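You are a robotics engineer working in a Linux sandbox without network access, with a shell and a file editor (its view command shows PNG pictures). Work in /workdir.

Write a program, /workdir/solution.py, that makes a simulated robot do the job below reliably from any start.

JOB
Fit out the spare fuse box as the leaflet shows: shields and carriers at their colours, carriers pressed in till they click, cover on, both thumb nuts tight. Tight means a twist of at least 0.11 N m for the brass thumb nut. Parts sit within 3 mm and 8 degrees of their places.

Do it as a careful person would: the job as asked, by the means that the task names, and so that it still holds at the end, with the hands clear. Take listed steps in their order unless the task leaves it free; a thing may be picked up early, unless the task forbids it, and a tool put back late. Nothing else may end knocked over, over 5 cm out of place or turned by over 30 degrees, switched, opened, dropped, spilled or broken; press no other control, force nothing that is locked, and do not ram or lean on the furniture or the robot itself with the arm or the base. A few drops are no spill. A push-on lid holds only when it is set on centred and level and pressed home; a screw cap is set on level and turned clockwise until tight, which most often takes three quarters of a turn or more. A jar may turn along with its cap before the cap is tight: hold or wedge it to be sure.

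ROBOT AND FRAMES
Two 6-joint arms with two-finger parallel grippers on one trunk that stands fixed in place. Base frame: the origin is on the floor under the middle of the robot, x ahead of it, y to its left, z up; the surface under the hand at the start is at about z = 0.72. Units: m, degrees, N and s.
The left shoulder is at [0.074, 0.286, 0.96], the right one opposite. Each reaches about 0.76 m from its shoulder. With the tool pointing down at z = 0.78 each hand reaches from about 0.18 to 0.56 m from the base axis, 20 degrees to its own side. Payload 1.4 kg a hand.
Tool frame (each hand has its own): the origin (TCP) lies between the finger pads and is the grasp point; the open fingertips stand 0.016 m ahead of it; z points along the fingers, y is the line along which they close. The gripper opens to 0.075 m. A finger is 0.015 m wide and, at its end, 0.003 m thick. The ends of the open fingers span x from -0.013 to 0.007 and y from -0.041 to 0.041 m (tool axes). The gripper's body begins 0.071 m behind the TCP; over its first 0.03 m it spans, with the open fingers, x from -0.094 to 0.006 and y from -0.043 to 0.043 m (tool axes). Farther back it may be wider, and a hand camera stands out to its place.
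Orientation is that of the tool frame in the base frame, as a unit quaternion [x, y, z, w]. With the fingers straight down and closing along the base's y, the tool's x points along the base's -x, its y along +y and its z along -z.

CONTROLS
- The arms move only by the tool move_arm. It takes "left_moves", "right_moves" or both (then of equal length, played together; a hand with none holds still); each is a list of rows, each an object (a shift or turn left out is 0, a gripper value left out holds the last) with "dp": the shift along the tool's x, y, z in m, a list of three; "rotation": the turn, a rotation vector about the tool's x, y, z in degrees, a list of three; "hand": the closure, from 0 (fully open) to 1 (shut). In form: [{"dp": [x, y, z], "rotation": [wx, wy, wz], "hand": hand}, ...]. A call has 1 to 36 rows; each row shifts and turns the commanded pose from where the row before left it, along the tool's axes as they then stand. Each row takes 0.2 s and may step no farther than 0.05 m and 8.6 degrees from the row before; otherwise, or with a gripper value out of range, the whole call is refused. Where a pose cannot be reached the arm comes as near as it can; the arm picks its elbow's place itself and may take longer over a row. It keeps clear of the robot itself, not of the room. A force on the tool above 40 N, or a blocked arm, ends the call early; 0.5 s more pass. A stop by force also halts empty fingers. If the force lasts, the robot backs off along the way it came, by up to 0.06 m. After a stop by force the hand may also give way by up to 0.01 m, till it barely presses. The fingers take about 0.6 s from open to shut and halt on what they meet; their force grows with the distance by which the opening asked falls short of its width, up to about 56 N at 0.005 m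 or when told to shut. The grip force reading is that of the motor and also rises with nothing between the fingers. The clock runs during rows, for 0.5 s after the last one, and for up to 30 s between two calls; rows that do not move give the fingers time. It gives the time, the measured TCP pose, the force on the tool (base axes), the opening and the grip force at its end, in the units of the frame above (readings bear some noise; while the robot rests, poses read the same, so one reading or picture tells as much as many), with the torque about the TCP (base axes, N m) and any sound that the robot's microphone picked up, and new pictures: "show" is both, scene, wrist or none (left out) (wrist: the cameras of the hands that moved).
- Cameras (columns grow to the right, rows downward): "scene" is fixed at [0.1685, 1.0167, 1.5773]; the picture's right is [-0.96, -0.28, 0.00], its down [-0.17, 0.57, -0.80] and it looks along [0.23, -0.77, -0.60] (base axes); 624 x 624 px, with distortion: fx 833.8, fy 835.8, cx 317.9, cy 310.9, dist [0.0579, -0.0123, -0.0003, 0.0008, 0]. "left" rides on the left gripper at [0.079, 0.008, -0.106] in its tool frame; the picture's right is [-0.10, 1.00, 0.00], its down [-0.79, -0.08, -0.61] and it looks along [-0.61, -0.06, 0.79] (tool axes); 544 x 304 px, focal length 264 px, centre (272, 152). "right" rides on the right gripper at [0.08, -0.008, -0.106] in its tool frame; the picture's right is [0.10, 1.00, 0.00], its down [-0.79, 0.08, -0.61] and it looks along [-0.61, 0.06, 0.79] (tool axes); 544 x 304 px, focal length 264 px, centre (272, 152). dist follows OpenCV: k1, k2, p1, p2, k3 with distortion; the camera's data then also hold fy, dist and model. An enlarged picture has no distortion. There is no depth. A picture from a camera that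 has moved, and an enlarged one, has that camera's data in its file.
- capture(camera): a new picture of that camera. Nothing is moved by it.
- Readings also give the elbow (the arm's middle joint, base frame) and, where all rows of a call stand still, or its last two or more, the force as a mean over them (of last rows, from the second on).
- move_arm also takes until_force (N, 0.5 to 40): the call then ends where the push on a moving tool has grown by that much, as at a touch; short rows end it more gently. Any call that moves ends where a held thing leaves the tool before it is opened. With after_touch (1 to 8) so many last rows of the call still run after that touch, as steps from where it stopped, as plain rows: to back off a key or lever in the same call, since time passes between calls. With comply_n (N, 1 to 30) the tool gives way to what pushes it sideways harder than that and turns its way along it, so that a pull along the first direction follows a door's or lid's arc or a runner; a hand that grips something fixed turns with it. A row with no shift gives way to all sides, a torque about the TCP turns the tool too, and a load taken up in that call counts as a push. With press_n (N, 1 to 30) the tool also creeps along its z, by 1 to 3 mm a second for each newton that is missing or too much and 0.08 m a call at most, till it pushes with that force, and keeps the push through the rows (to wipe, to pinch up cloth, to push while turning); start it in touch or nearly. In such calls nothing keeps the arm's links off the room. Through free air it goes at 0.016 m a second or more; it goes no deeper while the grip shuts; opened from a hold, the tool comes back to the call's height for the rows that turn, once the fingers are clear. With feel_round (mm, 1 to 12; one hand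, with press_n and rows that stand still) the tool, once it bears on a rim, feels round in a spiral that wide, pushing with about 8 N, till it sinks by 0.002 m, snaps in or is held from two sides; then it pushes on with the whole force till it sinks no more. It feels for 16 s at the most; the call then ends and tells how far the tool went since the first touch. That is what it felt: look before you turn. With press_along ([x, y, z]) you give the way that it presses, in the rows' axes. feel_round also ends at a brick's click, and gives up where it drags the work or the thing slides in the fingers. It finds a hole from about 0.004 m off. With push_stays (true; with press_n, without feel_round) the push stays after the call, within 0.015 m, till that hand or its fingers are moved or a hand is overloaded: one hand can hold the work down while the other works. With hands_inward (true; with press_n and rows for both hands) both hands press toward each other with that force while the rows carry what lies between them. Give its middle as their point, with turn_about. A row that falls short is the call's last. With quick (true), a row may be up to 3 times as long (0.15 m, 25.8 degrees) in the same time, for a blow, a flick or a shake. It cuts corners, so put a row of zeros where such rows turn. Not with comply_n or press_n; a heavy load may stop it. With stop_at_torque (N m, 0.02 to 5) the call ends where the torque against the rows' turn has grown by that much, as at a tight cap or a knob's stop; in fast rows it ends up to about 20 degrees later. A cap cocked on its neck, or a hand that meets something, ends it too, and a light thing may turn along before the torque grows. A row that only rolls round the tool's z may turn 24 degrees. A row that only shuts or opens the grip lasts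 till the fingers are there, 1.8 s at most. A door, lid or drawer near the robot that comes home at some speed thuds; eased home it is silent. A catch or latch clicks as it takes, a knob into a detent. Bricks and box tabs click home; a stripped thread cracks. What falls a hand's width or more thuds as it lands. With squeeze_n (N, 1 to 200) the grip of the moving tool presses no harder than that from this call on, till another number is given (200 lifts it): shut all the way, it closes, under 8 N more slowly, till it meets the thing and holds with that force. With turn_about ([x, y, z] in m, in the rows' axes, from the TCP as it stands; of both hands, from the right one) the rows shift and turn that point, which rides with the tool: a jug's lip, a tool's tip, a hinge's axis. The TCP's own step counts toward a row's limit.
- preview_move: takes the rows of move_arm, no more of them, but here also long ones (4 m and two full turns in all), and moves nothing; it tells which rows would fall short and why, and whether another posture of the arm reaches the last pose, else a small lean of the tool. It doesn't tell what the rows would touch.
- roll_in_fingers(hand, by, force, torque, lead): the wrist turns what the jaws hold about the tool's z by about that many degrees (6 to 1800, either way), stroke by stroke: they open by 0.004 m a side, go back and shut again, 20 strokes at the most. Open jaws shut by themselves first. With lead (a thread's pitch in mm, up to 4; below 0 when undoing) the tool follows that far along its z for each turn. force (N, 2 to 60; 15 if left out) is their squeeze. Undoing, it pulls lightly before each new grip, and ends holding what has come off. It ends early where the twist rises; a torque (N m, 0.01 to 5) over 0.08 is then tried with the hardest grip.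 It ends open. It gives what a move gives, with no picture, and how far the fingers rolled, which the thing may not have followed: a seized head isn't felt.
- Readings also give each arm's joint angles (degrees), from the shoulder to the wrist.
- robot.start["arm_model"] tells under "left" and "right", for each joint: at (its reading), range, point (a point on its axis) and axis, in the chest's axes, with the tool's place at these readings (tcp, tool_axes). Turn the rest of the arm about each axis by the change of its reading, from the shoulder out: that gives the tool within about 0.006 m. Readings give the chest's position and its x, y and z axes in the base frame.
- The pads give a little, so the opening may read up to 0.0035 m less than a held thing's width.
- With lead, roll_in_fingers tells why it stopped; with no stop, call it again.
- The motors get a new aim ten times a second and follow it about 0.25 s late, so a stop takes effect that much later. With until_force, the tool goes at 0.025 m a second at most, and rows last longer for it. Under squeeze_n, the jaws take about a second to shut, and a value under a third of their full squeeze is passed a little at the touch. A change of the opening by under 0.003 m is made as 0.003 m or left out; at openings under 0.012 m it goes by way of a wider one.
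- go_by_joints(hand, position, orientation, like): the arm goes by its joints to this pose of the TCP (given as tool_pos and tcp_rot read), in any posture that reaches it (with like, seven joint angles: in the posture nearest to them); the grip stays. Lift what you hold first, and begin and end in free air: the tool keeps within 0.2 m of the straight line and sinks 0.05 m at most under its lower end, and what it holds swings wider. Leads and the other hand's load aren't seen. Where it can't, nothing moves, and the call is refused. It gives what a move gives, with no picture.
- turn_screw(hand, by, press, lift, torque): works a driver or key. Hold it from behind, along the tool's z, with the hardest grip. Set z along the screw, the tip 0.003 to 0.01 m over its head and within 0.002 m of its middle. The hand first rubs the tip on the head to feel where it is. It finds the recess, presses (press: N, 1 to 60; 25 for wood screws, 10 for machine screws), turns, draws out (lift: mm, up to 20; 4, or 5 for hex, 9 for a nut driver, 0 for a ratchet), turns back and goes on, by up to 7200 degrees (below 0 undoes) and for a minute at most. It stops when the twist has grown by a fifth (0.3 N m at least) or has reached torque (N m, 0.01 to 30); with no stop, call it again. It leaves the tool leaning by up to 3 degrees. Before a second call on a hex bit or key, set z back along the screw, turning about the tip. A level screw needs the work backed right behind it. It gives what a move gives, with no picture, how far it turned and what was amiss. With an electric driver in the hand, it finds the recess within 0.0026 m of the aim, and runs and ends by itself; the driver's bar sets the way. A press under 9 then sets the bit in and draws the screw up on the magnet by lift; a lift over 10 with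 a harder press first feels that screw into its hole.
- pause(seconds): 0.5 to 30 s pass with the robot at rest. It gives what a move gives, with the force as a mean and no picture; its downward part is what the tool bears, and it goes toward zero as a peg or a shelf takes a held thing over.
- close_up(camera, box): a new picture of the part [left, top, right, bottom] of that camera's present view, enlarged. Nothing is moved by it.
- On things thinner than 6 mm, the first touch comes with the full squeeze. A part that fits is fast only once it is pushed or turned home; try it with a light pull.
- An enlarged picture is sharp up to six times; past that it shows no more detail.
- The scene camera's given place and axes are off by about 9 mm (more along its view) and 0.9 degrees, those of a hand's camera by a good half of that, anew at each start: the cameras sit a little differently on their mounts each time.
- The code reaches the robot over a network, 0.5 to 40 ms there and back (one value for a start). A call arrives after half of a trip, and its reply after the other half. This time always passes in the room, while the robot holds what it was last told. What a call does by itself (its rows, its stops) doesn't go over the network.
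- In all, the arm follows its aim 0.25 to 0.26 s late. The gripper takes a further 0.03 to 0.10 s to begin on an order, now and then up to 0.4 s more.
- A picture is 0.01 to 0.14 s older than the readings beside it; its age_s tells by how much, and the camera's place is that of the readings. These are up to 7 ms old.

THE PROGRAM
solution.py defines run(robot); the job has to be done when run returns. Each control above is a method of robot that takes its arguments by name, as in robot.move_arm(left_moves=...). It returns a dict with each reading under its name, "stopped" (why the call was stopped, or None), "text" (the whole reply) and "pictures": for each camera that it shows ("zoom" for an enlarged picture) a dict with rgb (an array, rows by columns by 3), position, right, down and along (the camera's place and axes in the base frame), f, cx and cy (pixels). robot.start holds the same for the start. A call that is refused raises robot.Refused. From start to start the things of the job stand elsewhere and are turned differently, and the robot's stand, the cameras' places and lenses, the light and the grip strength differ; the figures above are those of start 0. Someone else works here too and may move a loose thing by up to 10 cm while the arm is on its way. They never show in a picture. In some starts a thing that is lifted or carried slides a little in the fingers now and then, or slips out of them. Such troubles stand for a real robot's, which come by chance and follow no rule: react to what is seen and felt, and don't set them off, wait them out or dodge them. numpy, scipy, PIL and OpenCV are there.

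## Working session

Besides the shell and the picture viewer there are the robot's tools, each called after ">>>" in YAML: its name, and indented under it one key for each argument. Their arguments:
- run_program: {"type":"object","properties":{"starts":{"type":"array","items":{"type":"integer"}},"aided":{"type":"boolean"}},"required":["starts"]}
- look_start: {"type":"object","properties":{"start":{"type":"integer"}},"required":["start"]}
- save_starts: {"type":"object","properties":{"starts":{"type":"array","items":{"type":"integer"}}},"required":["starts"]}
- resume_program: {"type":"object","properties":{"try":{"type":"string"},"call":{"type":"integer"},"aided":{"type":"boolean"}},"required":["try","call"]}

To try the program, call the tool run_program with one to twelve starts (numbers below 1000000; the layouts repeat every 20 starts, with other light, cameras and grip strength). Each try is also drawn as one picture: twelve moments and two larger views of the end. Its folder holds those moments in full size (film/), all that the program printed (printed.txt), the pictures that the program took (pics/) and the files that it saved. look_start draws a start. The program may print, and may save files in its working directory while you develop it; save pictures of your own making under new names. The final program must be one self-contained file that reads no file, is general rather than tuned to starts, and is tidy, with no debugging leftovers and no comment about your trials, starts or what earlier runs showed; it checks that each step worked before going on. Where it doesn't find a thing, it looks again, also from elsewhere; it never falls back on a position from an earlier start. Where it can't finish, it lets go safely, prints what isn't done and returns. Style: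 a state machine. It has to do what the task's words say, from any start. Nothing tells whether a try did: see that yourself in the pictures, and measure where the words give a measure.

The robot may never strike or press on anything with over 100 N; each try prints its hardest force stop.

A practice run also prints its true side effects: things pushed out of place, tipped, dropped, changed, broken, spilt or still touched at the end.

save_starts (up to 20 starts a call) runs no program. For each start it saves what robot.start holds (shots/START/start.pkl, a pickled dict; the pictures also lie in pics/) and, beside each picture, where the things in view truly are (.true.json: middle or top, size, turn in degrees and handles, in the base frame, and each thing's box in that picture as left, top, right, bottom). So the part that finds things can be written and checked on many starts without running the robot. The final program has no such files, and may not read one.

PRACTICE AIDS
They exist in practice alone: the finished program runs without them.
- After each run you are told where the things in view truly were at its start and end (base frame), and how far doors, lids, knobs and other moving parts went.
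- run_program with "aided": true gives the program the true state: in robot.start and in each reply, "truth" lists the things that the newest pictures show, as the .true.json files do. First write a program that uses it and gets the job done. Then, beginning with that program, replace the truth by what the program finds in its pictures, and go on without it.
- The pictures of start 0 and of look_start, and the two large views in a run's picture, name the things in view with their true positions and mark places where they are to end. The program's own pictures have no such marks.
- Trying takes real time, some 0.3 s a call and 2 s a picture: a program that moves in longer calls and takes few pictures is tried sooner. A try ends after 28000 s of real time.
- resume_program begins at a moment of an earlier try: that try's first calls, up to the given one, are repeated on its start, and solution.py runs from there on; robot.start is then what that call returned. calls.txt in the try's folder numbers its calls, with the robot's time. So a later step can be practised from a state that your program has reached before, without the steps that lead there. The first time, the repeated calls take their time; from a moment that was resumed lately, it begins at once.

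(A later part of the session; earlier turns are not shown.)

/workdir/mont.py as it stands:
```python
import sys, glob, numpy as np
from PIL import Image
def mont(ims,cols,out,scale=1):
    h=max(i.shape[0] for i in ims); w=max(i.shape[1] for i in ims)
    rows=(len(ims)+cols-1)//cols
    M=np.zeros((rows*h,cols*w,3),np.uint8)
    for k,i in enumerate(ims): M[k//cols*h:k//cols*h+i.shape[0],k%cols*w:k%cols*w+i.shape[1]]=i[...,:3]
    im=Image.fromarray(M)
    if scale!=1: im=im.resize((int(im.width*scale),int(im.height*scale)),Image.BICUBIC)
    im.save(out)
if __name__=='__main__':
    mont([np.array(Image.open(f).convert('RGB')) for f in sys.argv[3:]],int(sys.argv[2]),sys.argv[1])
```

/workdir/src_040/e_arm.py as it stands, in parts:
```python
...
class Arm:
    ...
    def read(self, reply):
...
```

```bash
cd /workdir && cat src/e_arm.py src/a_geom.py
```

```text
# ---------------------------------------------------------------- the arms

JOINTS = [0, 1, 3, 4, 5, 6]             # among the seven readings
ELBOW = 2
STIFFNESS = np.radians([80, 80, 80, 10, 10, 10])        # N m a degree
DOWN = np.diag([-1.0, 1, -1])
CLEAR = 0.81            # the hands and their loads travel at this height, over the studs


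class Setback(Exception):
    """A step did not go as meant; the job takes stock and tries again."""


def hand_pose(p, yaw=0.0, lean=0.0):
    """Fingers down, the camera on the robot's side at yaw 0; the hand leans to the camera's side."""
    return pose(p, rot(Z, yaw) @ rot(Y, -lean) @ DOWN)


def heading_of(T):
    return yaw_of(T @ pose(R=DOWN))


class Chain:
    """An arm's joints, as the robot's own model gives them."""

    def __init__(self, start, side):
        model = start['arm_model'][side]
        chest = pose(start['chest position'], square(np.array(start['chest axes']).T))
        self.zero = np.array(model['at'])[JOINTS]
        self.low, self.high = np.array(model['range'])[JOINTS].T
        self.points = apply(chest, np.array(model['point'])[JOINTS])
        self.axes = unit(np.array(model['axis'])[JOINTS] @ chest[:3, :3].T)
        self.tool = chest @ pose(model['tcp'], square(np.array(model['tool_axes']).T))

    def forward(self, q):
        """The tool's pose, and its shift and turn for a degree of each joint."""
        T, axes, points = np.eye(4), [], []
        for axis, point, angle in zip(self.axes, self.points, q - self.zero):
            axes.append(T[:3, :3] @ axis)
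            points.append(apply(T, point))
            R = rot(axis, angle)
            T = T @ pose(point - R @ point, R)
        T = T @ self.tool
        return T, np.radians(np.c_[np.cross(axes, T[:3, 3] - np.array(points)), axes].T)

    def inverse(self, goal, q):
        stretched = 0
        for _ in range(30):
            T, J = self.forward(q)
            miss = np.r_[goal[:3, 3] - T[:3, 3], rotvec(goal[:3, :3] @ T[:3, :3].T)]
            if np.abs(miss).max() < 2e-6:
                return q
            step = np.linalg.solve(J.T @ J + 1e-10 * np.eye(6), J.T @ miss)
            q = q + step * min(1, 25 / np.abs(step).max())
            stretched += q[ELBOW] < 18
            if stretched == 4:
                break
            q[ELBOW] = max(q[ELBOW], 18)
        return None

    def room(self, q):
        """Degrees to the nearest limit; a nearly straight elbow counts as one."""
        return min((q - self.low).min(), (self.high - q).min(), (q[ELBOW] - 24) / 2)


class Lag:
    """How many degrees the joints come to rest short of their aims, learnt by a Kalman filter.

    It learns each joint's friction and sag, and by what twist the robot's aim differs from ours.
    """

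    FRICTION = np.array([0.33, 0.34, 0.56, 0.7, 0.58, 0.58])
    LOAD = np.array([0, 140, 80, 0, 0, 0])
    NOISE = np.array([0.12, 0.2, 0.28, 0.25, 0.15, 0.16])
    DRIFT = np.array([0.04, 0.08, 0.12, 0.12, 0.04, 0.04])

    def __init__(self, chain):
        self.chain, self.x = chain, np.zeros(18)
        self.cov = np.diag(np.r_[[0.08] * 6, [0.15] * 6, [0] * 6] ** 2)

    def forget_aim(self):
        self.x[12:], self.cov[12:], self.cov[:, 12:] = 0, 0, 0
        self.cov[12:, 12:] = np.diag(spread(0.7, 0.1) ** 2)

    def model(self, q, way):
        T, J = self.chain.forward(q)
        H = np.c_[np.diag(way), np.eye(6), np.linalg.solve(J, lever(T[:3, 3] - (0.4, 0, 0.85)))]
        return way * (self.FRICTION - self.LOAD * J[2]) + H @ self.x, H

    def learn(self, path, aim, q):
        """Take in where the joints came to rest at the end of a path through free air."""
        way = np.sign(path[-1] - path[-2])
        steady = np.cumprod(way * np.diff(path, axis=0)[::-1] >= 0, axis=0)
        run = (way * steady * np.diff(path, axis=0)[::-1]).sum(0)
        lag, H = self.model(q, way)
        miss = aim - q - lag
        self.cov[6:12, 6:12] += np.diag(self.DRIFT ** 2) * (min(np.ptp(path, axis=0).max() / 30, 1) + 0.02)
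        k = run > 0.3
        doubt = H[k] @ self.cov @ H[k].T + np.diag(self.NOISE[k] ** 2)
        if k.any() and miss[k] @ np.linalg.solve(doubt, miss[k]) < 60:
            gain = self.cov @ H[k].T @ np.linalg.inv(doubt)
            self.x, self.cov = self.x + gain @ miss[k], self.cov - gain @ H[k] @ self.cov


class Arm:
    """One arm with its hand and camera. Poses are true ones, as far as the camera has taught.

    The joints are springs with friction, so each is aimed past its goal by its lag, and is
    aimed at where it stands when it is to stay.
    """

    def __init__(self, robot, side):
        self.robot, self.side, self.sign = robot, side, 1 if side == 'left' else -1
        self.chain = Chain(robot.start, side)
        self.stand, self.offsets, self.lag = np.zeros(3), np.zeros(6), Lag(self.chain)
        self.sightings, self.wide = [], View(robot.start['pictures'][side])
        self.held, self.in_hand = None, None        # a part, and its pose in the tool's frame
        self.clicked = False
        self.read(robot.start)
        self.lose_step()
        picture = robot.start['pictures'][side]
        axes = np.array([picture[k] for k in ('right', 'down', 'along')]).T
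        self.mount = inv(self.tool) @ pose(picture['position'], square(axes))
        self.finger_mount, self.mount_cov = self.mount, np.diag(spread(4, 0.4) ** 2)

    # -- where it is

    def read(self, reply):
        self.reply = reply
        q = np.array(reply[self.side + '_joint angles'])[JOINTS]
        T, J = self.chain.forward(q)
        J, miss = J[:3], np.array(reply[self.side + '_tool_pos']) - T[:3, 3]
        self.q = q + J.T @ np.linalg.solve(J @ J.T + 1e-6 * np.eye(3), miss)
        self.gap = reply[self.side + '_finger_gap']
        self.clicked |= any(line.startswith('heard') and 'snap' in line for line in reply['text'].splitlines())
        self.twist = reply[self.side + '_moment'][2]

    def forward(self, q):
        T, J = self.chain.forward(q + self.offsets)
        return pose(self.stand) @ T, J

    def inverse(self, T, near=None):
        """The readings at which the tool is at T, or None."""
        if near is None:
            out = T[:3, 3] - self.chain.points[0]
            heading = np.degrees(np.arctan2(out[1], out[0]))
            roll = wrap(heading - heading_of(T))
            near = np.array([-self.sign * heading, 45, 70, 55, 90, -self.sign * roll])
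        q = self.chain.inverse(pose(-self.stand) @ T, near + self.offsets)
        return None if q is None else q - self.offsets

    def room(self, *poses):
        """The least joint room at these tool poses; below 0 if one is out of reach."""
        qs = (self.inverse(T) for T in poses)
        return min(-9 if q is None else self.chain.room(q) for q in qs)

    @property
    def tool(self):
        return self.forward(self.q)[0]

    @property
    def camera(self):
        return self.tool @ self.mount

    # -- moving

    def send(self, aims, rest=0, **options):
        """Aim the joints at each of these angles in turn, then wait `rest` rows.

        The robot rounds each row, so what is rounded off is made up for in the next one.
        """
        rows = []
        for aim in aims:
            whole = untwist(inv(self.aimed) @ self.chain.forward(aim)[0])
            n = int(max(norm(whole[:3]) / 0.04, np.degrees(norm(whole[3:])) / (20 if options.get('quick') else 8))) + 1
            for q in np.linspace(self.aim, aim, n + 1)[1:]:
                step = untwist(inv(self.aimed) @ self.chain.forward(q)[0])
                dp, rotation = step[:3].round(4), np.degrees(step[3:]).round(2)
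                rows.append({'dp': dp.tolist(), 'rotation': rotation.tolist()})
                self.aimed = self.aimed @ twist(np.r_[dp, np.radians(rotation)])
            self.aim = np.array(aim)
        rows += [{}] * rest
        for k in range(0, len(rows), 36):
            self.play(rows[k:k + 36], **options)

    def lose_step(self):
        """The robot has changed its aim; till it is known again, take it to be where the tool is."""
        self.aim, self.aimed, self.in_step = self.q.copy(), self.chain.forward(self.q)[0], False

    def play(self, rows, **options):
        self.read(self.robot.move_arm(**{self.side + '_moves': rows}, **options))
        if self.reply['stopped']:
            self.lose_step()
            raise Setback(self.reply['stopped'])

    def led(self, path):
        """The aims that draw the joints along a path against their friction."""
        stays = np.abs(path - self.q).max(0) < 0.1
        way, aims = np.zeros(6), []
        for q, step in zip(path[1:], np.diff(path, axis=0)):
            way = np.where(stays | (np.abs(step) < 0.01), way, np.sign(step))
            if not aims:
                aims.append(self.q + self.lag.model(self.q, 0.8 * way)[0])
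            aims.append(np.where(stays, self.q, q) + self.lag.model(q, way)[0])
        return aims

    def path_to(self, goal, pace, start):
        """Joint angles along a straight line to a tool pose, `pace` m apart."""
        here = self.forward(start)[0]
        close = norm(untwist(inv(here) @ goal)[3:]) < 0.5
        end = self.inverse(goal, start if close else None)
        if end is None or self.chain.room(end) < 1.5:
            raise Setback(f'the {self.side} hand does not reach there')
        n = int(max(norm(goal[:3, 3] - here[:3, 3]), np.abs(end - start).max() * 0.005) / pace) + 1
        path = []
        for s in np.arange(1, n + 1) / n:
            q = start + s * (end - start)
            T = pose(here[:3, 3] + s * (goal - here)[:3, 3], self.forward(q)[0][:3, :3])
            on_line = self.inverse(T, q)
            path.append(q if on_line is None or self.chain.room(on_line) < 1.5 else on_line)
        return path

    def move(self, *goals, pace=0.025, rest=3, free=True):
        """Go straight to each tool pose in turn; `free` if nothing is touched on the way."""
        path = [self.q]
        for goal in goals:
            path += self.path_to(goal, pace, path[-1])
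        path = np.array(path)
        self.send(self.led(path), rest)
        if free and rest:
            self.lag.learn(path, self.aim, self.q)

    def rise(self, by, **options):
        """Go straight up, or as nearly so as the joints allow."""
        goal = shift(z=by) @ self.tool
        if self.room(goal) > 1.5:
            return self.move(goal, **options)
        J = self.forward(self.q)[1] * np.array([1, 1, 1, 0.05, 0.05, 0.05])[:, None]
        step = np.linalg.solve(J.T @ J + 1e-7 * np.eye(6), J[2] * by)
        end = np.clip(self.q + step, self.chain.low + 2, self.chain.high - 2)
        self.send(self.led(np.linspace(self.q, end, 5)), rest=3)

    def holds_fast(self):
        """Whether a light pull upward leaves the held part where it is."""
        low = self.tool[2, 3]
        self.rise(0.01, pace=0.005, free=False)
        P('  pull', (self.tool[2, 3] - low) / MM)
        return self.tool[2, 3] - low < 0.004

    def travel(self, goal):
        """Go up, over and down to a tool pose."""
        ends = [T.copy() for T in (self.tool, goal)]
        points = hand_points(round(self.gap / MM))
        if self.held:
            points = np.r_[points, apply(self.in_hand, self.held.kind.shape.P)]
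        for T in ends:
            T[2, 3] += max(0, CLEAR - apply(T, points)[:, 2].min())
        if np.abs(untwist(inv(self.tool) @ goal) / spread(40, 15)).max() < 1:
            ends = []
        elif self.room(ends[0]) < 1.5:
            self.rise((ends.pop(0) - self.tool)[2, 3])
        self.move(*ends, goal, pace=0.03, rest=4)

    def park(self):
        self.travel(hand_pose((0.3, self.sign * 0.44, 0.95)))

    def hover(self, place):
        """Bring the held part to a pose in free air."""
        self.move(place @ inv(self.in_hand), pace=0.012)

    def lead(self, *places, pace=0.002, rest=2):
        """Lead the held part through these poses; the soft joints give way where it touches."""
        self.move(*(T @ inv(self.in_hand) for T in places), pace=pace, rest=rest, free=False)

    def bend(self, newtons, point, q):
        """How far past `q` the joints are aimed so that a point of the tool presses straight down."""
        T, J = self.forward(q)
        rate = J[2] + np.cross(J[3:].T, T[:3, :3] @ point)[:, 2]
        return self.lag.model(q, np.zeros(6))[0] - newtons * np.degrees(rate) / STIFFNESS

    def push(self, newtons, point, since):
        self.send(np.linspace(self.aim, self.q + self.bend(newtons, point, since), 5)[1:], rest=3)

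    def swing(self, axis, grip, heading):
        """Carry the hand round the z axis of a frame to a heading; `grip` is its pose in that frame."""
        start, path = heading_of(self.tool), [self.q]
        for angle in np.linspace(start, heading, int(abs(heading - start) / 13) + 2)[1:]:
            path.append(self.inverse(axis @ turn(Z, angle - heading_of(axis @ grip)) @ grip, path[-1]))
            if path[-1] is None or self.chain.room(path[-1]) < 1.5:
                raise Setback(f'the {self.side} hand does not get round')
        self.send(self.led(np.array(path)), rest=1, quick=True)

    def get_in_step(self):
        """In free air, make the robot's own aim known again, after a call that has changed it."""
        self.lose_step()
        self.read(self.robot.go_by_joints(
            hand=self.side, position=self.aimed[:3, 3].tolist(), like=np.insert(self.q, 2, 0).tolist(),
            orientation=Rotation.from_matrix(self.aimed[:3, :3]).as_quat().tolist()))
        self.in_step = not self.reply['stopped']
        self.lag.forget_aim()

    def grip(self, gap, squeeze=None):
        """Open the fingers to a gap; at 0 they shut on what is there."""
        options = {} if squeeze is None else {'squeeze_n': squeeze}
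        self.play([{'hand': float(np.clip(1 - gap / OPEN, 0, 1))}, {}, {}], **options)

    # -- seeing

    def look(self, around=None, zoom=2):
        """A picture, or an enlarged one around a point in the camera's frame."""
        if around is None:
            return View(self.robot.capture(camera=self.side)['pictures'][self.side])
        size = np.array([self.wide.width, self.wide.height])
        part = size // 16 * round(16 / zoom)
        corner = np.clip(self.wide.project(np.asarray(around)) - part / 2, 0, size - part).astype(int)
        box = np.r_[corner, corner + part].tolist()
        return View(self.robot.close_up(camera=self.side, box=box)['pictures']['zoom'])

    def hiders(self):
        """The hand's own parts in the camera's frame."""
        return [s.moved(inv(self.mount), 0.5 * MM) for s in hand_solids(self.gap)]

    def find_fingers(self):
        """Learn how the camera sits on the hand from the outline of the open fingers."""
        guess, shape = inv(self.mount), fingers_shape(self.gap)
        view = self.look(apply(guess, (0.006, 0, -0.015)), 2)
        ray = unit(apply(guess, FINGERTIP))
        fits = [Fit([view], shape, guess, spread(4, 0.4), search=12, start=pose(ray * k * MM) @ guess)
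                for k in range(-14, 15, 2)]
        best = max(fits, key=lambda fit: fit.score)
        if best.score < 0.55:
            return False
        self.mount = self.finger_mount = inv(best.T)
        self.mount_cov = best.cov + np.diag(spread(0.3, 0.25) ** 2)
        return True

    def calibrate(self, base, fit):
        """Learn the joints' errors from one more sight of the base, which stands at `base`."""
        seen = base @ inv(fit.T)
        carry = np.kron(np.eye(2), base[:3, :3]) @ lever(inv(fit.T)[:3, 3])
        cov = 4 * carry @ fit.cov @ carry.T + np.diag(spread(0.7, 0.15) ** 2)
        self.sightings.append((self.q, seen, np.linalg.inv(cov)))
        prior = np.zeros((14, 14))
        prior[:8, :8] = np.diag(np.array([0.02, 0.02, 3, 1, 1, 3, 2, 3]) ** -2.0)
        prior[8:, 8:] = np.linalg.inv(self.mount_cov)
        x = np.r_[self.stand[:2], self.offsets, untwist(self.mount @ inv(self.finger_mount))]
        for _ in range(3):
            H, g = prior.copy(), -prior @ x
            for q, seen, weight in self.sightings:
                tool, joints = self.forward(q)
                camera = tool @ self.mount
                carry = lever((camera - tool)[:3, 3])
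                J = np.c_[np.eye(6)[:, :2], carry @ joints, carry @ np.kron(np.eye(2), tool[:3, :3])]
                miss = np.r_[(seen - camera)[:3, 3], rotvec(seen[:3, :3] @ camera[:3, :3].T)]
                trust = 1 / (1 + miss @ weight @ miss / 30) if len(self.sightings) > 5 else 1
                H, g = H + trust * J.T @ weight @ J, g + trust * J.T @ weight @ miss
            x = x + np.linalg.solve(H, g)
            self.stand, self.offsets = np.r_[x[:2], 0], x[2:8]
            self.mount = twist(x[8:]) @ self.finger_mount
import functools
import itertools

import cv2
import numpy as np
from scipy.spatial import ConvexHull
from scipy.spatial.transform import Rotation

MM = 0.001
X, Y, Z = np.eye(3)


# ---------------------------------------------------------------- poses (4 x 4)

def rot(axis, degrees):
    return cv2.Rodrigues(np.asarray(axis, float) * np.radians(degrees))[0]


def rotvec(R):
    return Rotation.from_matrix(R).as_rotvec()


def pose(p=(0, 0, 0), R=None):
    T = np.eye(4)
    T[:3, 3] = p
    if R is not None:
        T[:3, :3] = R
    return T


def shift(x=0.0, y=0.0, z=0.0):
    return pose((x, y, z))


def turn(axis, degrees):
    return pose(R=rot(axis, degrees))


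def inv(T):
    return pose(-T[:3, :3].T @ T[:3, 3], T[:3, :3].T)


def apply(T, P):
    return np.asarray(P) @ T[:3, :3].T + T[:3, 3]


def twist(d):
    """The pose for a small step: three shifts, then a rotation vector."""
    return pose(d[:3], cv2.Rodrigues(np.array(d[3:], float))[0])


def untwist(T):
    return np.r_[T[:3, 3], rotvec(T[:3, :3])]


def lever(offset):
    """Turns a twist about one point into the twist of a point so far from it."""
    L = np.eye(6)
    L[:3, 3:] = np.cross(offset, np.eye(3))
    return L


def spread(mm, degrees):
    """Standard deviations of a twist."""
    return np.r_[np.ones(3) * mm * MM, np.radians(np.ones(3) * degrees)]


def yaw_of(T):
    return np.degrees(np.arctan2(T[1, 0] - T[0, 1], T[0, 0] + T[1, 1]))


def tilt_of(T):
    return np.degrees(np.arccos(np.clip(T[2, 2], -1, 1)))


def flat(x, y, z, yaw):
    return pose((x, y, z), rot(Z, yaw))


def wrap(degrees, period=360):
    return (degrees + period / 2) % period - period / 2


def levelled(T, z=None):
    return flat(T[0, 3], T[1, 3], T[2, 3] if z is None else z, yaw_of(T))


def square(R):
    """The rotation nearest to a matrix of rounded axes."""
    return Rotation.from_matrix(R).as_matrix()


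def norm(v):
    return np.linalg.norm(v, axis=-1)


def unit(v):
    return v / (norm(v)[..., None] + 1e-12)


def corners(lo, hi):
    return np.array(list(itertools.product(*zip(lo, hi))), float)


def dots(a, b):
    return np.einsum('ij,ij->i', a, b)
```

```bash
cd /workdir && cat src/d_shapes.py src/c_view.py src/b_edges.py
```

```text
# ---------------------------------------------------------------- the kit

TABLE = 0.720           # heights in m
TRAY = TABLE + 0.004
PLATE = TABLE + 0.020
PITCH = 32.0            # between the base's ways, mm
STUD = 106.0            # from the middle of the ways to each stud, mm
TIP = 9.0               # the studs stand so many mm out of the cover
THREAD = 5.6            # and a nut sinks to this height before its thread takes
WAYS = ('white', 'white', 'blue', 'yellow', 'red', 'green')     # counted from the main switch


def way_y(way):
    return (way - 2.5) * PITCH


def block(lo, hi):
    return Solid.box(np.array(lo) * MM, np.array(hi) * MM)


@functools.cache
def base_shape(shields=(), covered=False):
    """Origin on the plate amid the ways; x away from the labels, y away from the switch."""
    s = Shape(3.5)
    for y in map(way_y, () if covered else shields):
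        s.box((-24, y - 12, 4), (24, y + 12, 12), outline=False, without=((2, -1),), tag='shield')
        for x in (-14, 14):
            s.patch(x - 2, x + 2, y - 4.75, y + 4.75, 12, step=2.5, sign=1, tag='shield')
    if covered:
        s.box((-32, -117, 0), (32, 117, 41), outline=False, tag='plate')
        s.box((-7, -24, 41), (7, 24, 53), outline=False, margin=2, tag='handle')
    for way in range(6):
        y = way_y(way)
        s.patch(-51.95, -39.75, y - 11.1, y + 11.1, 0.2, sign=-1, step=2, tag='label')
    s.box((-54.8, -173.3, -6), (54.8, 124.5, 0.2), outline=False, without=((2, -1),), solid=False,
          tag='plate')
    s.patch(-27.45, 27.45, -95.45, 95.45, 4, tag='frame', step=5)
    s.patch(-24.6, 24.6, -92.55, 92.55, 4, tag='frame', step=5)
    for k in range(5):
        y = (k - 2) * PITCH
        for side in (-1, 1):
            s.line((-24.6, y + side * 3.5, 4), (24.6, y + side * 3.5, 4), side * Y, Z, tag='frame')
        s.solids.append(block((-24.5, y - 3.3, 0), (24.5, y + 3.3, 3.7)))
    for side in (-1, 1):
        s.patch(side * 14.05 - 2.1, side * 14.05 + 2.1, -85.8, 85.8, 0.2, tag='bus')
        s.rod(0, side * STUD, 1, 41, 2.85, step=2, tag='stud')
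        s.rod(0, side * STUD, 42, 48, 2.85, step=1, tag='stud')
        s.ring(0, side * STUD, 50, 2, 10, tag='tip', margin=0)
        s.solids.append(block((-1.9, side * STUD - 1.9, 0), (1.9, side * STUD + 1.9, 49)))
    s.solids.append(block((-41, -168, 0), (41, -124, 26)))
    return s.done()


def shield_shape():
    s = Shape(2)
    s.box((-24, -12, 0), (24, 12, 12), outline=False, tag='body')
    for x in (-14, 14):
        s.patch(x - 2, x + 2, -4.75, 4.75, 12, step=1.2, margin=0.4, sign=1, tag='mark')
    s.paint('own', Z, (-20.5, -8, -3, 3, 8, 20.5), (-8.5, 0, 8.5), [12])
    for side in (-1, 1):
        s.paint('hole', Z, [side * 14], (-2.5, 0, 2.5), [12])
        s.paint('own', side * Y, (-20, -10, 0, 10, 20), [side * 12], (4, 8))
        s.paint('own', side * X, [side * 24], (-8, 0, 8), (4, 8))
    return s.done()


def carrier_shape():
    s = Shape(2)
    s.box((-22, -10, 0), (22, 10, 14), 1.5, tag='body', without=((2, 1),))
    s.box((-22, -10, 14), (22, 10, 22), 1.5, tag='body', without=((2, -1),))
    s.patch(-12, 12, -2, 2, 22, step=1.5, margin=0.4, tag='mark')
    for side in (-1, 1):
        s.line((-20, side * 9.8, 14), (20, side * 9.8, 14), Z, side * Y, tag='seam')
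        s.line((side * 21.8, -8, 14), (side * 21.8, 8, 14), Z, side * X, tag='seam')
        s.box((side * 14 - 1, -3.75, -18), (side * 14 + 1, 3.75, 0), without=((2, 1),), step=1.5,
              tag='blade')
        s.paint('own', side * Y, (-18, -12, -6, 0, 6, 12, 18), [side * 10], [17.6])
        s.paint('own', side * X, [side * 22], (-6, 0, 6), [17.6])
        s.paint('pale', side * Y, (-18, -9, 0, 9, 18), [side * 10], (5, 10.5))
        s.paint('pale', side * X, [side * 22], (-6, 0, 6), (5, 10.5))
    s.paint('own', Z, (-18, -12, -6, 0, 6, 12, 18), (-5.7, 5.7), [22])
    s.paint('window', Z, (-9, -4.5, 0, 4.5, 9), [0], [22])
    return s.done()


def cover_shape():
    s = Shape(4)
    s.box((-32, -117, 0), (32, 117, 41), outline=False, tag='body')
    for side in (-1, 1):
        s.ring(0, side * STUD, 41, 3.65, 16, sign=1, tag='mark')
        s.paint('hole', Z, (-1, 0, 1), [side * STUD], [41])
        s.paint('own', Z, (-25, -12, 12, 25), side * np.array([45, 65, 85, 110]), [41])
    s.box((-7, -24, 41), (7, 24, 53), outline=False, margin=2, tag='handle')
    return s.done()


def nut_shape():
    s = Shape(1.5)
    s.ring(0, 0, 12.1, 9.55, 32, tag='body')
    s.ring(0, 0, 12.1, 3.43, 16, tag='mark')
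    s.ring(0, 0, 1, 10.1, 32, face=-Z, wall=True, outline=True, tag='body')
    s.rod(0, 0, 1, 11, 10.1, step=0.9, tag='body')
    s.solids.append(block((-6.5, -6.5, 1.5), (6.5, 6.5, 11.5)))
    s.paint('own', Z, (-5.6, 5.6), (-3.6, 0, 3.6), [12])
    s.paint('own', Z, (-3.6, 0, 3.6), (-5.6, 5.6), [12])
    s.paint('hole', Z, (-0.8, 0.8), (-0.8, 0.8), [12])
    return s.done()


def rack_shape():
    s = Shape(3)
    s.box((-21.5, -92, -19), (21.5, 92, 0), outline=False, without=((2, -1),), tag='body')
    for x, out in ((-16, X), (-12, -X), (12, X), (16, -X)):
        s.line((x, -90, 0), (x, 90, 0), out, Z, sign=-1, tag='mark')
    return s.done()


class Kind:
    """A sort of part: its edges, the box that its body fills and the one that is gripped, in mm."""

    def __init__(self, name, shape, body, handle=None):
        self.name, self.shape = name, shape
        self.lo, self.hi = np.array(body) * MM
        self.solid, self.handle = Solid.box(self.lo, self.hi), corners(*(handle or body)) * MM


BASE = base_shape()
SHIELD = Kind('shield', shield_shape(), ((-24, -12, 0), (24, 12, 12)), ((-24, -12, 5.8), (24, 12, 12)))
CARRIER = Kind('carrier', carrier_shape(), ((-22, -10, 0), (22, 10, 22)), ((-22, -10, 8), (22, 10, 22)))
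COVER = Kind('cover', cover_shape(), ((-32, -117, 0), (32, 117, 41)), ((-7, -24, 43), (7, 24, 53)))
NUT = Kind('nut', nut_shape(), ((-10, -10, 0), (10, 10, 12)), ((-10, -10, 3.5), (10, 10, 12)))
RACK = Kind('rack', rack_shape(), ((-21.5, -92, -19), (21.5, 92, 0)))
FRAME = block((-28, -96, -1), (28, 96, 4))      # the ribs round the shields' pockets
BASE_SOLIDS = (block((-55, -174, -20), (55, 125, 0)), FRAME,
               block((-42, -170, 0), (42, -122, 34)), block((-3, STUD - 3, 0), (3, STUD + 3, 50)),
               block((-3, -STUD - 3, 0), (3, -STUD + 3, 50)))
BLADES = [block((x - 1, -3.75, -18), (x + 1, 3.75, 0)) for x in (-14, 14)]
LEAFLET = block((175, -190, -20), (400, 150, 300))      # room kept free behind the base


# ---------------------------------------------------------------- the hand

OPEN = 0.075
FINGERTIP = np.array([6, 0, 15.5]) * MM     # the pads' corner on the camera's side
HEEL = np.array([-7.8, 0, 14]) * MM         # and on the other
FINGER = ((15.5, -7.8, 2.6), (-11.6, -29.5, 7.6), (-45, -57, 21.5), (-70, -70, 25))  # z, far x, thickness


def fingers_shape(gap):
    s = Shape(1.5)
    for side in (-1, 1):
        tip, end, near, kink, root, corner, heel, far = (
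            (x, side * (y + gap / MM / 2), z) for x, y, z in (
                (6, 0.8, 15.5), (6, 2.3, 15.5), (6.15, 3.3, 12.3), (6.25, 7.6, -12.3),
                (6.35, 21.5, -45.7), (6, 0, 15.3), (-7.8, 0, 14), (-48.5, 1.6, -35.7)))
        s.line(tip, end, Z, X, sign=1, step=0.3, margin=0.2)
        s.line(near, kink, side * Y, X, sign=1)
        s.line(kink, root, side * Y, X, sign=1, step=2)
        s.line(corner, heel, Z, -side * Y, sign=1, step=1)
        s.line(heel, far, Z - X, -side * Y, sign=1, step=2.5)
    return s.done()


def finger_sections(gap):
    """The corners of each convex piece of the two fingers."""
    for side in (-1, 1):
        for pair in zip(FINGER, FINGER[1:]):
            yield np.array([(x * MM, side * (gap / 2 + y * MM), z * MM)
                            for z, far, thick in pair for x in (far, 6.5) for y in (0, thick)])


def hand_solids(gap):
    return [*map(Solid.around, finger_sections(gap)), block((-94, -65, -101), (8, 65, -62))]


@functools.cache
def hand_points(gap_mm):
    """Points all over the fingers, the gripper's body and the camera."""
    z, far, thick = np.array(FINGER[::-1]).T
    points = [(x, side * (gap_mm / 2 + y), h)
              for h in 15.5 - np.arange(22) ** 1.46
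              for x in np.linspace(np.interp(h, z, far), 6.5, int((25 - h) / 5) + 2)
              for y in (0, np.interp(h, z, thick)) for side in (-1, 1)]
    points += itertools.product(np.linspace(-94, 8, 9), np.linspace(-50, 50, 9), (-68, -105, -150))
    points += itertools.product([-94], np.linspace(-50, 50, 9), range(-75, -140, -7))
    points += itertools.product((54, 79, 104), (-32, -16, 0, 16, 32), (-81, -106, -131))
    return np.array(points) * MM


# ---------------------------------------------------------------- pictures

class View:
    """A hand camera's picture. Things in it are placed in the camera's frame."""

    def __init__(self, picture):
        self.rgb = np.ascontiguousarray(picture['rgb'])
        self.f, self.cx, self.cy = picture['f'], picture['cx'] - 0.5, picture['cy'] - 0.5
        self.height, self.width = self.rgb.shape[:2]
        self.blurs = {}

    def blurred(self, sigma):
        if sigma not in self.blurs:
            self.blurs[sigma] = cv2.GaussianBlur(self.rgb.astype(np.float32), (0, 0), sigma)
        return self.blurs[sigma]

    def project(self, C):
        return C[..., :2] / np.maximum(C[..., 2:], 1e-3) * self.f + (self.cx, self.cy)

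    def rays(self, uv):
        uv = np.asarray(uv, float)
        return np.concatenate([(uv - (self.cx, self.cy)) / self.f, np.ones(uv.shape[:-1] + (1,))], -1)

    def inside(self, uv, margin=2):
        return ((uv >= margin) & (uv <= (self.width - 1 - margin, self.height - 1 - margin))).all(-1)

    def colours(self, uv, sigma=0.6):
        m = uv.reshape(-1, uv.shape[-2], 2).astype(np.float32)
        got = cv2.remap(self.blurred(sigma), m[..., 0], m[..., 1], cv2.INTER_LINEAR,
                        borderMode=cv2.BORDER_REPLICATE)
        return got.reshape(uv.shape[:-1] + (3,))


class Trace:
    """A shape's edges as one picture would show them with the shape at pose T."""

    def __init__(self, view, shape, T, hiders=(), tags=None):
        back = inv(T)
        k, P, side = shape.seen_from(back[:3, 3], [s.moved(back) for s in hiders])
        C = apply(T, P)
        uv = view.project(C)
        along = view.project(apply(T, P + 1e-4 * shape.along[k])) - uv
        keep = view.inside(uv) & (C[:, 2] > 0.02)
        keep &= np.linalg.norm(along, axis=1) * C[:, 2] / view.f > 2e-5
        if tags is not None:
            keep &= np.isin(shape.tags[k], tags)
        self.view, self.k, self.uv, self.along = view, k[keep], uv[keep], unit(along[keep])
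        P, C, side = P[keep], C[keep], side[keep]
        normal = self.along[:, ::-1] * (1, -1)
        outward = view.project(apply(T, P + 1e-4 * side)) - self.uv
        self.normal = normal * np.where(dots(normal, outward) < 0, -1, 1)[:, None]
        self.sign, self.tags = shape.sign[self.k], shape.tags[self.k]
        self.scale = view.f / C[:, 2]
        pull = np.c_[self.normal, -dots(self.normal, C[:, :2]) / C[:, 2]] * self.scale[:, None]
        pull = pull @ T[:3, :3]
        self.J = np.c_[pull, np.cross(P, pull)]

    def strength(self, step):
        """How much a colour step across the samples looks like their edge."""
        size = np.linalg.norm(step, axis=-1)
        sign = self.sign.reshape((-1,) + (1,) * (size.ndim - 1))
        return np.where(sign * step.sum(-1) < 0, 0.15 * size, size)

    def find_edges(self, reach):
        """Edge candidates within `reach` pixels of each sample: offsets and their merit."""
        d = np.arange(-reach - 1.5, reach + 1.51, 0.5)
        line = self.uv[:, None] + d[None, :, None] * self.normal[:, None]
        colour = sum(self.view.colours(line + t * self.along[:, None]) for t in (-1.5, 0, 1.5)) / 3
        s = self.strength(colour[:, 4:] - colour[:, :-4])
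        a, b, c = s[:, :-2], s[:, 1:-1], s[:, 2:]
        peak = (b > a) & (b >= c) & self.view.inside(line[:, 3:-3], 1)
        merit = np.where(peak, b * b / (b * b + 14 ** 2) * np.sqrt(b / (s.max(1, keepdims=True) + 1e-6)), 0)
        at = d[3:-3] + 0.25 * (a - c) / np.minimum(a - 2 * b + c, -1e-6)
        best = np.argsort(-merit, axis=1)[:, :4]
        self.offset = np.take_along_axis(np.where(peak, at, 0), best, 1)
        self.merit = np.take_along_axis(merit, best, 1)

    def match(self, step, sigma):
        """Each sample's likely edge offset after a pose step, and the trust in it."""
        miss = self.offset - (self.J @ step)[:, None]
        w = self.merit * np.exp(-0.5 * (miss / sigma) ** 2)
        total = w.sum(1)
        return (w * self.offset).sum(1) / (total + 1e-9), total / (total + 0.15)

    def best_shift(self, reach):
        """The shift of the whole trace, in pixels, under which it lies best on edges."""
        pitch = max(1.5, reach / 12)
        g = np.arange(-reach, reach + 0.1, pitch)
        grid = np.stack(np.meshgrid(g, g), -1).reshape(-1, 2)
        at = self.uv[:, None] + grid
        across = self.normal[:, None] * pitch
        blur = round(0.6 * pitch, 1)
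        s = self.strength(self.view.colours(at + across, blur) - self.view.colours(at - across, blur))
        score = (s / (s + 40)).mean(0) * (1 - 0.08 * (grid ** 2).sum(1) / reach ** 2)
        return grid[score.argmax()]


class Fit:
    """A shape's pose in the camera's frame, fitted to the edges in one or more pictures.

    `prior` holds the standard deviations of the guess along the shape's own axes; `reach` is
    how far the edges are looked for, and `search` how far the shape may lie aside, in mm.
    """

    def __init__(self, views, shape, guess, prior, hiders=(), reach=2.0, search=0.0, start=None,
                 tags=None):
        T = guess if start is None else start
        self.T, self.score, self.count, self.cov = T, 0.0, 0, np.diag(prior ** 2)
        self.traces = []
        trace = Trace(views[0], shape, T, hiders, tags)
        if search and len(trace.k) > 5:
            scale = np.median(trace.scale)
            aside = trace.best_shift(search * MM * scale) / scale
            T = pose(np.r_[aside, 0]) @ T
        for width in (reach, reach / 2, reach / 4, 0):
            traces = [Trace(v, shape, T, hiders, tags) for v in views]
            traces = [t for t in traces if len(t.k)]
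            if sum(len(t.k) for t in traces) < 6:
                return
            pixels = [max(width * MM * np.median(t.scale), 2.0) for t in traces]
            for t, px in zip(traces, pixels):
                t.find_edges(np.ceil(px + 1))
            step, off = np.zeros(6), untwist(inv(guess) @ T)
            for share in (0.5, 0.4, 0.3, 0.25):
                H, g = np.diag(prior ** -2.0), -off / prior ** 2
                for t, px in zip(traces, pixels):
                    sigma = max(px * share, 0.6)
                    offset, trust = t.match(step, sigma)
                    w = trust / (sigma ** 2 + 0.5)
                    H, g = H + (t.J.T * w) @ t.J, g + t.J.T @ (w * offset)
                step = np.linalg.solve(H, g)
            T = T @ twist(step)
        for t in traces:
            t.hit = t.match(step, 0.8)[1]
        hits = np.concatenate([t.hit for t in traces])
        self.T, self.cov, self.traces = pose(T[:3, 3], square(T[:3, :3])), np.linalg.inv(H), traces
        self.score, self.count = hits.mean(), len(hits)

    def share(self, *tags):
        """How well the edges with these tags were found, and how many of them show."""
        hits = np.concatenate([np.zeros(0)] + [t.hit[np.isin(t.tags, tags)] for t in self.traces])
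        return (hits.mean() if len(hits) else 0.0), len(hits)


# ---------------------------------------------------------------- edge models

class Solid:
    """A convex body, normals . x <= offsets, that hides what lies behind it."""

    def __init__(self, normals, offsets):
        self.normals, self.offsets = np.array(normals, float), np.array(offsets, float)

    @staticmethod
    def box(lo, hi):
        return Solid(np.r_[np.eye(3), -np.eye(3)], np.r_[hi, np.negative(lo)])

    @staticmethod
    def around(points):
        planes = np.unique(ConvexHull(points).equations.round(6), axis=0)
        return Solid(planes[:, :3], -planes[:, 3])

    def moved(self, T, grow=0.0):
        normals = self.normals @ T[:3, :3].T
        return Solid(normals, self.offsets + normals @ T[:3, 3] + grow)

    def hides(self, eye, P):
        gap = self.offsets - self.normals @ eye
        rate = (P - eye) @ self.normals.T
        with np.errstate(divide='ignore', invalid='ignore'):
            at = gap / rate
        enter = np.where(rate < 0, at, 0).max(1)
        leave = np.where(rate >= 0, at, 1).min(1)
        return np.maximum(enter, 0) < np.minimum(leave, 1)

    def depth(self, P):
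        """How far points lie inside; below 0 outside."""
        return (self.offsets[:, None] - self.normals @ np.atleast_2d(P).T).min(0)


class Shape:
    """A thing's edges as sample points, in its own frame. Lengths are given in mm.

    Each sample has a place, a direction, an outward side, the normals of the two faces that
    meet there, a rounding radius, and whether it is darker (-1) or brighter (1) outside.
    """

    def __init__(self, step):
        self.step, self.rows, self.tags, self.solids, self.faces = step, [], [], [], []

    def paint(self, paint, normal, xs, ys, zs):
        """Spots on one face that all show the same paint."""
        self.faces.append((paint, normal, np.array(list(itertools.product(xs, ys, zs))) * MM))

    def line(self, a, b, out, face, other=None, radius=0, outline=False, sign=0, tag='',
             margin=0.6, step=None):
        a, b = np.array(a, float), np.array(b, float)
        length = np.linalg.norm(b - a)
        along, inner = (b - a) / length, max(length - 2 * margin, 0)
        n = max(1, round(inner / (step or self.step)))
        for s in (length - inner) / 2 + (np.arange(n) + 0.5) * inner / n:
            self.rows.append(np.r_[(a + s * along) * MM, along, out, face,
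                                   face if other is None else other, radius * MM, outline, sign])
            self.tags.append(tag)

    def patch(self, x0, x1, y0, y1, z, face=Z, **kw):
        """A rectangle drawn on a level face."""
        for x, out in ((x0, -X), (x1, X)):
            self.line((x, y0, z), (x, y1, z), out, face, **kw)
        for y, out in ((y0, -Y), (y1, Y)):
            self.line((x0, y, z), (x1, y, z), out, face, **kw)

    def ring(self, x, y, z, r, n, face=Z, wall=False, **kw):
        for a in (np.arange(n) + 0.5) * 2 * np.pi / n:
            out, along = np.array([np.cos(a), np.sin(a), 0]), np.array([-np.sin(a), np.cos(a), 0])
            p = np.array([x, y, z]) + r * out
            self.line(p - along / 9, p + along / 9, out + face * wall, face,
                      out if wall else face, **kw)

    def box(self, lo, hi, radius=0, outline=True, solid=True, without=(), **kw):
        """A box with rounded edges; `without` names faces whose edges are left out."""
        lo, hi = np.array(lo, float), np.array(hi, float)
        ends = {-1: lo + radius, 1: hi - radius}
        for k in range(3):
            i, j = (k + 1) % 3, (k + 2) % 3
            for si in (-1, 1):
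                for sj in (-1, 1):
                    if (i, si) in without or (j, sj) in without:
                        continue
                    a, b = ends[-1].copy(), ends[1].copy()
                    a[i] = b[i] = ends[si][i]
                    a[j] = b[j] = ends[sj][j]
                    f, g = si * np.eye(3)[i], sj * np.eye(3)[j]
                    self.line(a, b, f + g, f, g, radius, outline, **kw)
        if solid:
            inset = 0.3 + 0.35 * radius
            self.solids.append(Solid.box((lo + inset) * MM, (hi - inset) * MM))

    def rod(self, x, y, z0, z1, r, **kw):
        self.box((x - r, y - r, z0 - r), (x + r, y + r, z1 + r), r, solid=False,
                 without=((2, -1), (2, 1)), **kw)

    def done(self):
        a = np.array(self.rows)
        self.P, self.along, self.out, self.face, self.other = (a[:, k:k + 3] for k in range(0, 15, 3))
        self.radius, self.outline, self.sign = a[:, 15], a[:, 16] > 0, a[:, 17]
        self.tags = np.array(self.tags)
        return self

    def seen_from(self, eye, hiders=()):
        """The samples that show from this place, and where on their roundings they lie."""
        ray = unit(eye - self.P)
        a, b = dots(ray, self.face), dots(ray, self.other)
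        shows = np.maximum(a, b) > 0.03
        shows &= ~self.outline | (np.minimum(a, b) <= 0.03)
        k = np.flatnonzero(shows)
        side = unit(np.cross(self.along[k], ray[k]))
        side *= np.where(dots(side, self.out[k]) < 0, -1, 1)[:, None]
        P = self.P[k] + side * self.radius[k, None]
        free = np.ones(len(k), bool)
        for solid in (*self.solids, *hiders):
            free &= ~solid.hides(eye, P)
        return k[free], P[free], side[free]
```

```bash
cd /workdir && cat dev.py ed.py show.py t_o.py; ls runs | tail -30; ls runs/041_start142 | head -30
```

```text
import glob, pickle, numpy as np, cv2
from mont import mont
np.set_printoptions(precision=2,suppress=True,linewidth=200)
def source(parts=None):
    return ''.join(open(f).read() for f in sorted(glob.glob('/workdir/src/*.py')) if parts is None or f.split('/')[-1][0] in parts)
def draw(view,items,k=1):
    im=cv2.resize(view.rgb,None,fx=k,fy=k,interpolation=cv2.INTER_CUBIC)
    for tr in items:
        hit=getattr(tr,'hit',np.ones(len(tr.k)))
        for p,h in zip(tr.uv,hit):
            q=((p+.5)*k-.5)*16
            cv2.circle(im,(int(q[0]),int(q[1])),16,(0,255,255) if h>.5 else (255,0,255),-1,cv2.LINE_AA,4)
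    return im
def sub(f,a,b,n=1):
    f='src/'+[x for x in __import__('os').listdir('src') if x[0]==f][0]
    s=open(f).read(); assert a in s,(f,a); open(f,'w').write(s.replace(a,b) if n==0 else s.replace(a,b,n))
def cut(f,a,b,new):
    f='src/'+[x for x in __import__('os').listdir('src') if x[0]==f][0]
    s=open(f).read(); i=s.index(a); j=s.index(b,i) if b else len(s); open(f,'w').write(s[:i]+new+s[j:])
from dev import *
import sys
L=pickle.load(open(glob.glob(f'runs/{sys.argv[1]}*/log.pkl')[0],'rb')); idx=[int(a) for a in sys.argv[3:]]
print(len(L))
ims=[cv2.resize(L[i]['pic']['rgb'],(544,304),interpolation=cv2.INTER_AREA) for i in idx]
mont(ims,int(sys.argv[2]),'v/a.png')
from dev import *
def P(*a): print(*a)
exec(source())
class U(pickle.Unpickler):
    def persistent_load(self, k): return None if k == 'robot' else globals()[k]
def load(run,n): return U(open(glob.glob(f'runs/{run}*/st{n}.pkl')[0],'rb')).load()
039_start108
039_start109
039_start110
039_start111
039_start112
039_start113
040_start104
040_start114
040_start115
040_start116
040_start117
040_start118
040_start119
040_start120
040_start121
040_start123
040_start126
040_start131
041_start140
041_start142
041_start143
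041_start145
041_start146
041_start149
041_start150
041_start152
041_start153
041_start155
041_start157
041_start158
calls.txt
film
film.png
log.pkl
log.txt
mov.pkl
pics
printed.txt
solution.py
st106.pkl
st132.pkl
st168.pkl
st200.pkl
st226.pkl
st242.pkl
st244.pkl
st246.pkl
st248.pkl
st250.pkl
st252.pkl
st254.pkl
st256.pkl
st258.pkl
st260.pkl
st262.pkl
st265.pkl
st267.pkl
st269.pkl
st274.pkl
st276.pkl
```

```bash
cd /workdir && for s in 142 145 146 152 157 158; do echo "=== $s"; grep -n -A12 '!! DROP' runs/041_start$s/log.txt | tail -22 | cut -c1-150; tail -25 runs/041_start$s/printed.txt | grep -v 'not done' | cut -c1-200; done
```

```text
=== 142
219:!! DROP green carrier [0.44 0.08 0.85]
220-!! test drop
221-# recover 330.2
222-# choose 336.4
223-@ call 242
224-# search 336.4
225-# choose 339.5
226-@ call 244
227-# search 339.5
228-# choose 347.3
229-@ call 246
230-# search 347.3
231-# choose 347.3
fit: test drop
the green carrier has slipped out of the fingers
no part is seen for the green carrier in way 6
=== 145
210:!! DROP green carrier [0.4  0.11 0.81]
211-!! test drop
212-# recover 314.7
213-# choose 320.6
214-@ call 230
215-# search 320.6
216-# choose 330.9
217-@ call 233
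218-# search 330.9
219-# choose 338.5
220-@ call 235
221-# search 338.5
222-# choose 346.5
fit: test drop
the green carrier has slipped out of the fingers
no part is seen for the green carrier in way 6
=== 146
362:!! DROP blue carrier [ 0.39 -0.35  0.85]
363-!! test drop
364-# recover 611.8
365-# choose 618.3
366-@ call 396
367-# search 618.3
368-# choose 623.9
369-@ call 398
370-# search 623.9
371-# choose 631.4
372-@ call 400
373-# search 631.4
374-# choose 639.9
fit: the red carrier does not go into its shield
fit: test drop
the blue carrier has slipped out of the fingers
no part is seen for the blue carrier in way 3
=== 152
280:!! DROP red carrier [0.47 0.05 0.86]
281-!! test drop
282-# recover 406.2
283-# choose 412.1
284-@ call 298
285-# search 412.1
286-# choose 415.6
287-@ call 300
288-# search 415.6
289-# choose 425.5
290-@ call 302
291-# search 425.5
292-# choose 437.1
fit: test drop
the red carrier has slipped out of the fingers
choose: no arm can bring a part for the red carrier in way 5
choose: no arm can bring a part for the red carrier in way 5
choose: no arm can bring a part for the red carrier in way 5
choose: no arm can bring a part for the red carrier in way 5
choose: no arm can bring a part for the red carrier in way 5
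choose: no arm can bring a part for the red carrier in way 5
choose: no arm can bring a part for the red carrier in way 5
no part is seen for the red carrier in way 5
=== 157
231:!! DROP green carrier [ 0.4  -0.26  0.85]
232-!! test drop
233-# recover 337.0
234-# choose 343.1
235-@ call 247
236-# search 343.1
237-# choose 346.4
238-@ call 249
239-# search 346.4
240-# choose 355.0
241-@ call 251
242-# search 355.0
243-# choose 362.2
fit: stopped in row 6 (left hand): the held thing left the tool; the commanded pose is now the measured one
the green shield has slipped out of the fingers
fit: test drop
the green carrier has slipped out of the fingers
choose: no arm can bring a part for the green carrier in way 6
no part is seen for the green carrier in way 6
=== 158
222:!! DROP green carrier [ 0.42 -0.11  0.85]
223-!! test drop
224-# recover 336.5
225-# choose 342.6
226-@ call 252
227-# search 342.6
228-# choose 345.5
229-@ call 254
230-# search 345.5
231-# choose 351.7
232-@ call 256
233-# search 351.7
234-# choose 357.9
fit: test drop
the green carrier has slipped out of the fingers
choose: no arm can bring a part for the green carrier in way 6
no part is seen for the green carrier in way 6
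```

```bash
cd /workdir && ls runs/041_start142/film runs/041_start142/pics | head -40; cat > t_last.py <<'E'
from dev import *
import sys
from PIL import Image
ims=[]
for s in sys.argv[1:]:
    fs=sorted(glob.glob(f'runs/041_start{s}/film/*'))
    im=np.array(Image.open(fs[-1]).convert('RGB')); print(fs[-1], im.shape); ims.append(im)
mont(ims,3,'v/a.png')
E
python3 t_last.py 142 145 146 152 157 158
```

```text
runs/041_start142/film:
00_0s.png
01_28s.png
02_73s.png
03_104s.png
04_136s.png
05_172s.png
06_243s.png
07_304s.png
08_391s.png
09_490s.png
10_692s.png
11_804s.png

runs/041_start142/pics:
000_left.json
000_left.png
000_right.json
000_right.png
000_scene.json
000_scene.png
008_zoom.json
008_zoom.png
010_right.json
010_right.png
013_right.json
013_right.png
015_right.json
015_right.png
018_right.json
018_right.png
020_right.json
020_right.png
023_right.json
023_right.png
025_right.json
025_right.png
028_right.json
028_right.png
030_right.json
runs/041_start142/film/11_804s.png (400, 640, 3)
runs/041_start145/film/11_786s.png (400, 640, 3)
runs/041_start146/film/11_1113s.png (400, 640, 3)
runs/041_start152/film/11_889s.png (400, 640, 3)
runs/041_start157/film/11_837s.png (400, 640, 3)
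runs/041_start158/film/11_717s.png (400, 640, 3)
```

```bash
cd /workdir && cat mont.py && cat > t_after.py <<'E'
# show the first looks after the last drop
from dev import *
import sys,re
ims=[]
for s in sys.argv[2:]:
    d=f'runs/041_start{s}'
    txt=open(d+'/log.txt').read()
    i=txt.rindex('!! DROP'); calls=[int(x) for x in re.findall(r'@ call (\d+)',txt[i:])]
    fs=sorted(f for f in glob.glob(d+'/pics/*.png') if int(f.split('/')[-1].split('_')[0])>=calls[0])
    fs=sorted(fs,key=lambda f:int(f.split('/')[-1].split('_')[0]))
    print(s,calls[:4],[f.split('/')[-1] for f in fs[:4]])
    for f in fs[:int(sys.argv[1])]: ims.append(cv2.resize(cv2.imread(f)[...,::-1],(544,304)))
mont(ims,int(sys.argv[1]),'v/a.png')
E
python3 t_after.py 3 142 145 146 152
```

```text
import sys, glob, numpy as np
from PIL import Image
def mont(ims,cols,out,scale=1):
    h=max(i.shape[0] for i in ims); w=max(i.shape[1] for i in ims)
    rows=(len(ims)+cols-1)//cols
    M=np.zeros((rows*h,cols*w,3),np.uint8)
    for k,i in enumerate(ims): M[k//cols*h:k//cols*h+i.shape[0],k%cols*w:k%cols*w+i.shape[1]]=i[...,:3]
    im=Image.fromarray(M)
    if scale!=1: im=im.resize((int(im.width*scale),int(im.height*scale)),Image.BICUBIC)
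    im.save(out)
if __name__=='__main__':
    mont([np.array(Image.open(f).convert('RGB')) for f in sys.argv[3:]],int(sys.argv[2]),sys.argv[1])
142 [242, 244, 246, 246] ['243_zoom.png', '244_left.png', '246_zoom.png', '247_left.png']
145 [230, 233, 235, 237] ['230_zoom.png', '231_left.png', '233_zoom.png', '234_left.png']
146 [396, 398, 400, 402] ['397_zoom.png', '399_zoom.png', '400_right.png', '402_zoom.png']
152 [298, 300, 302, 304] ['299_zoom.png', '300_left.png', '303_zoom.png', '304_left.png']
```

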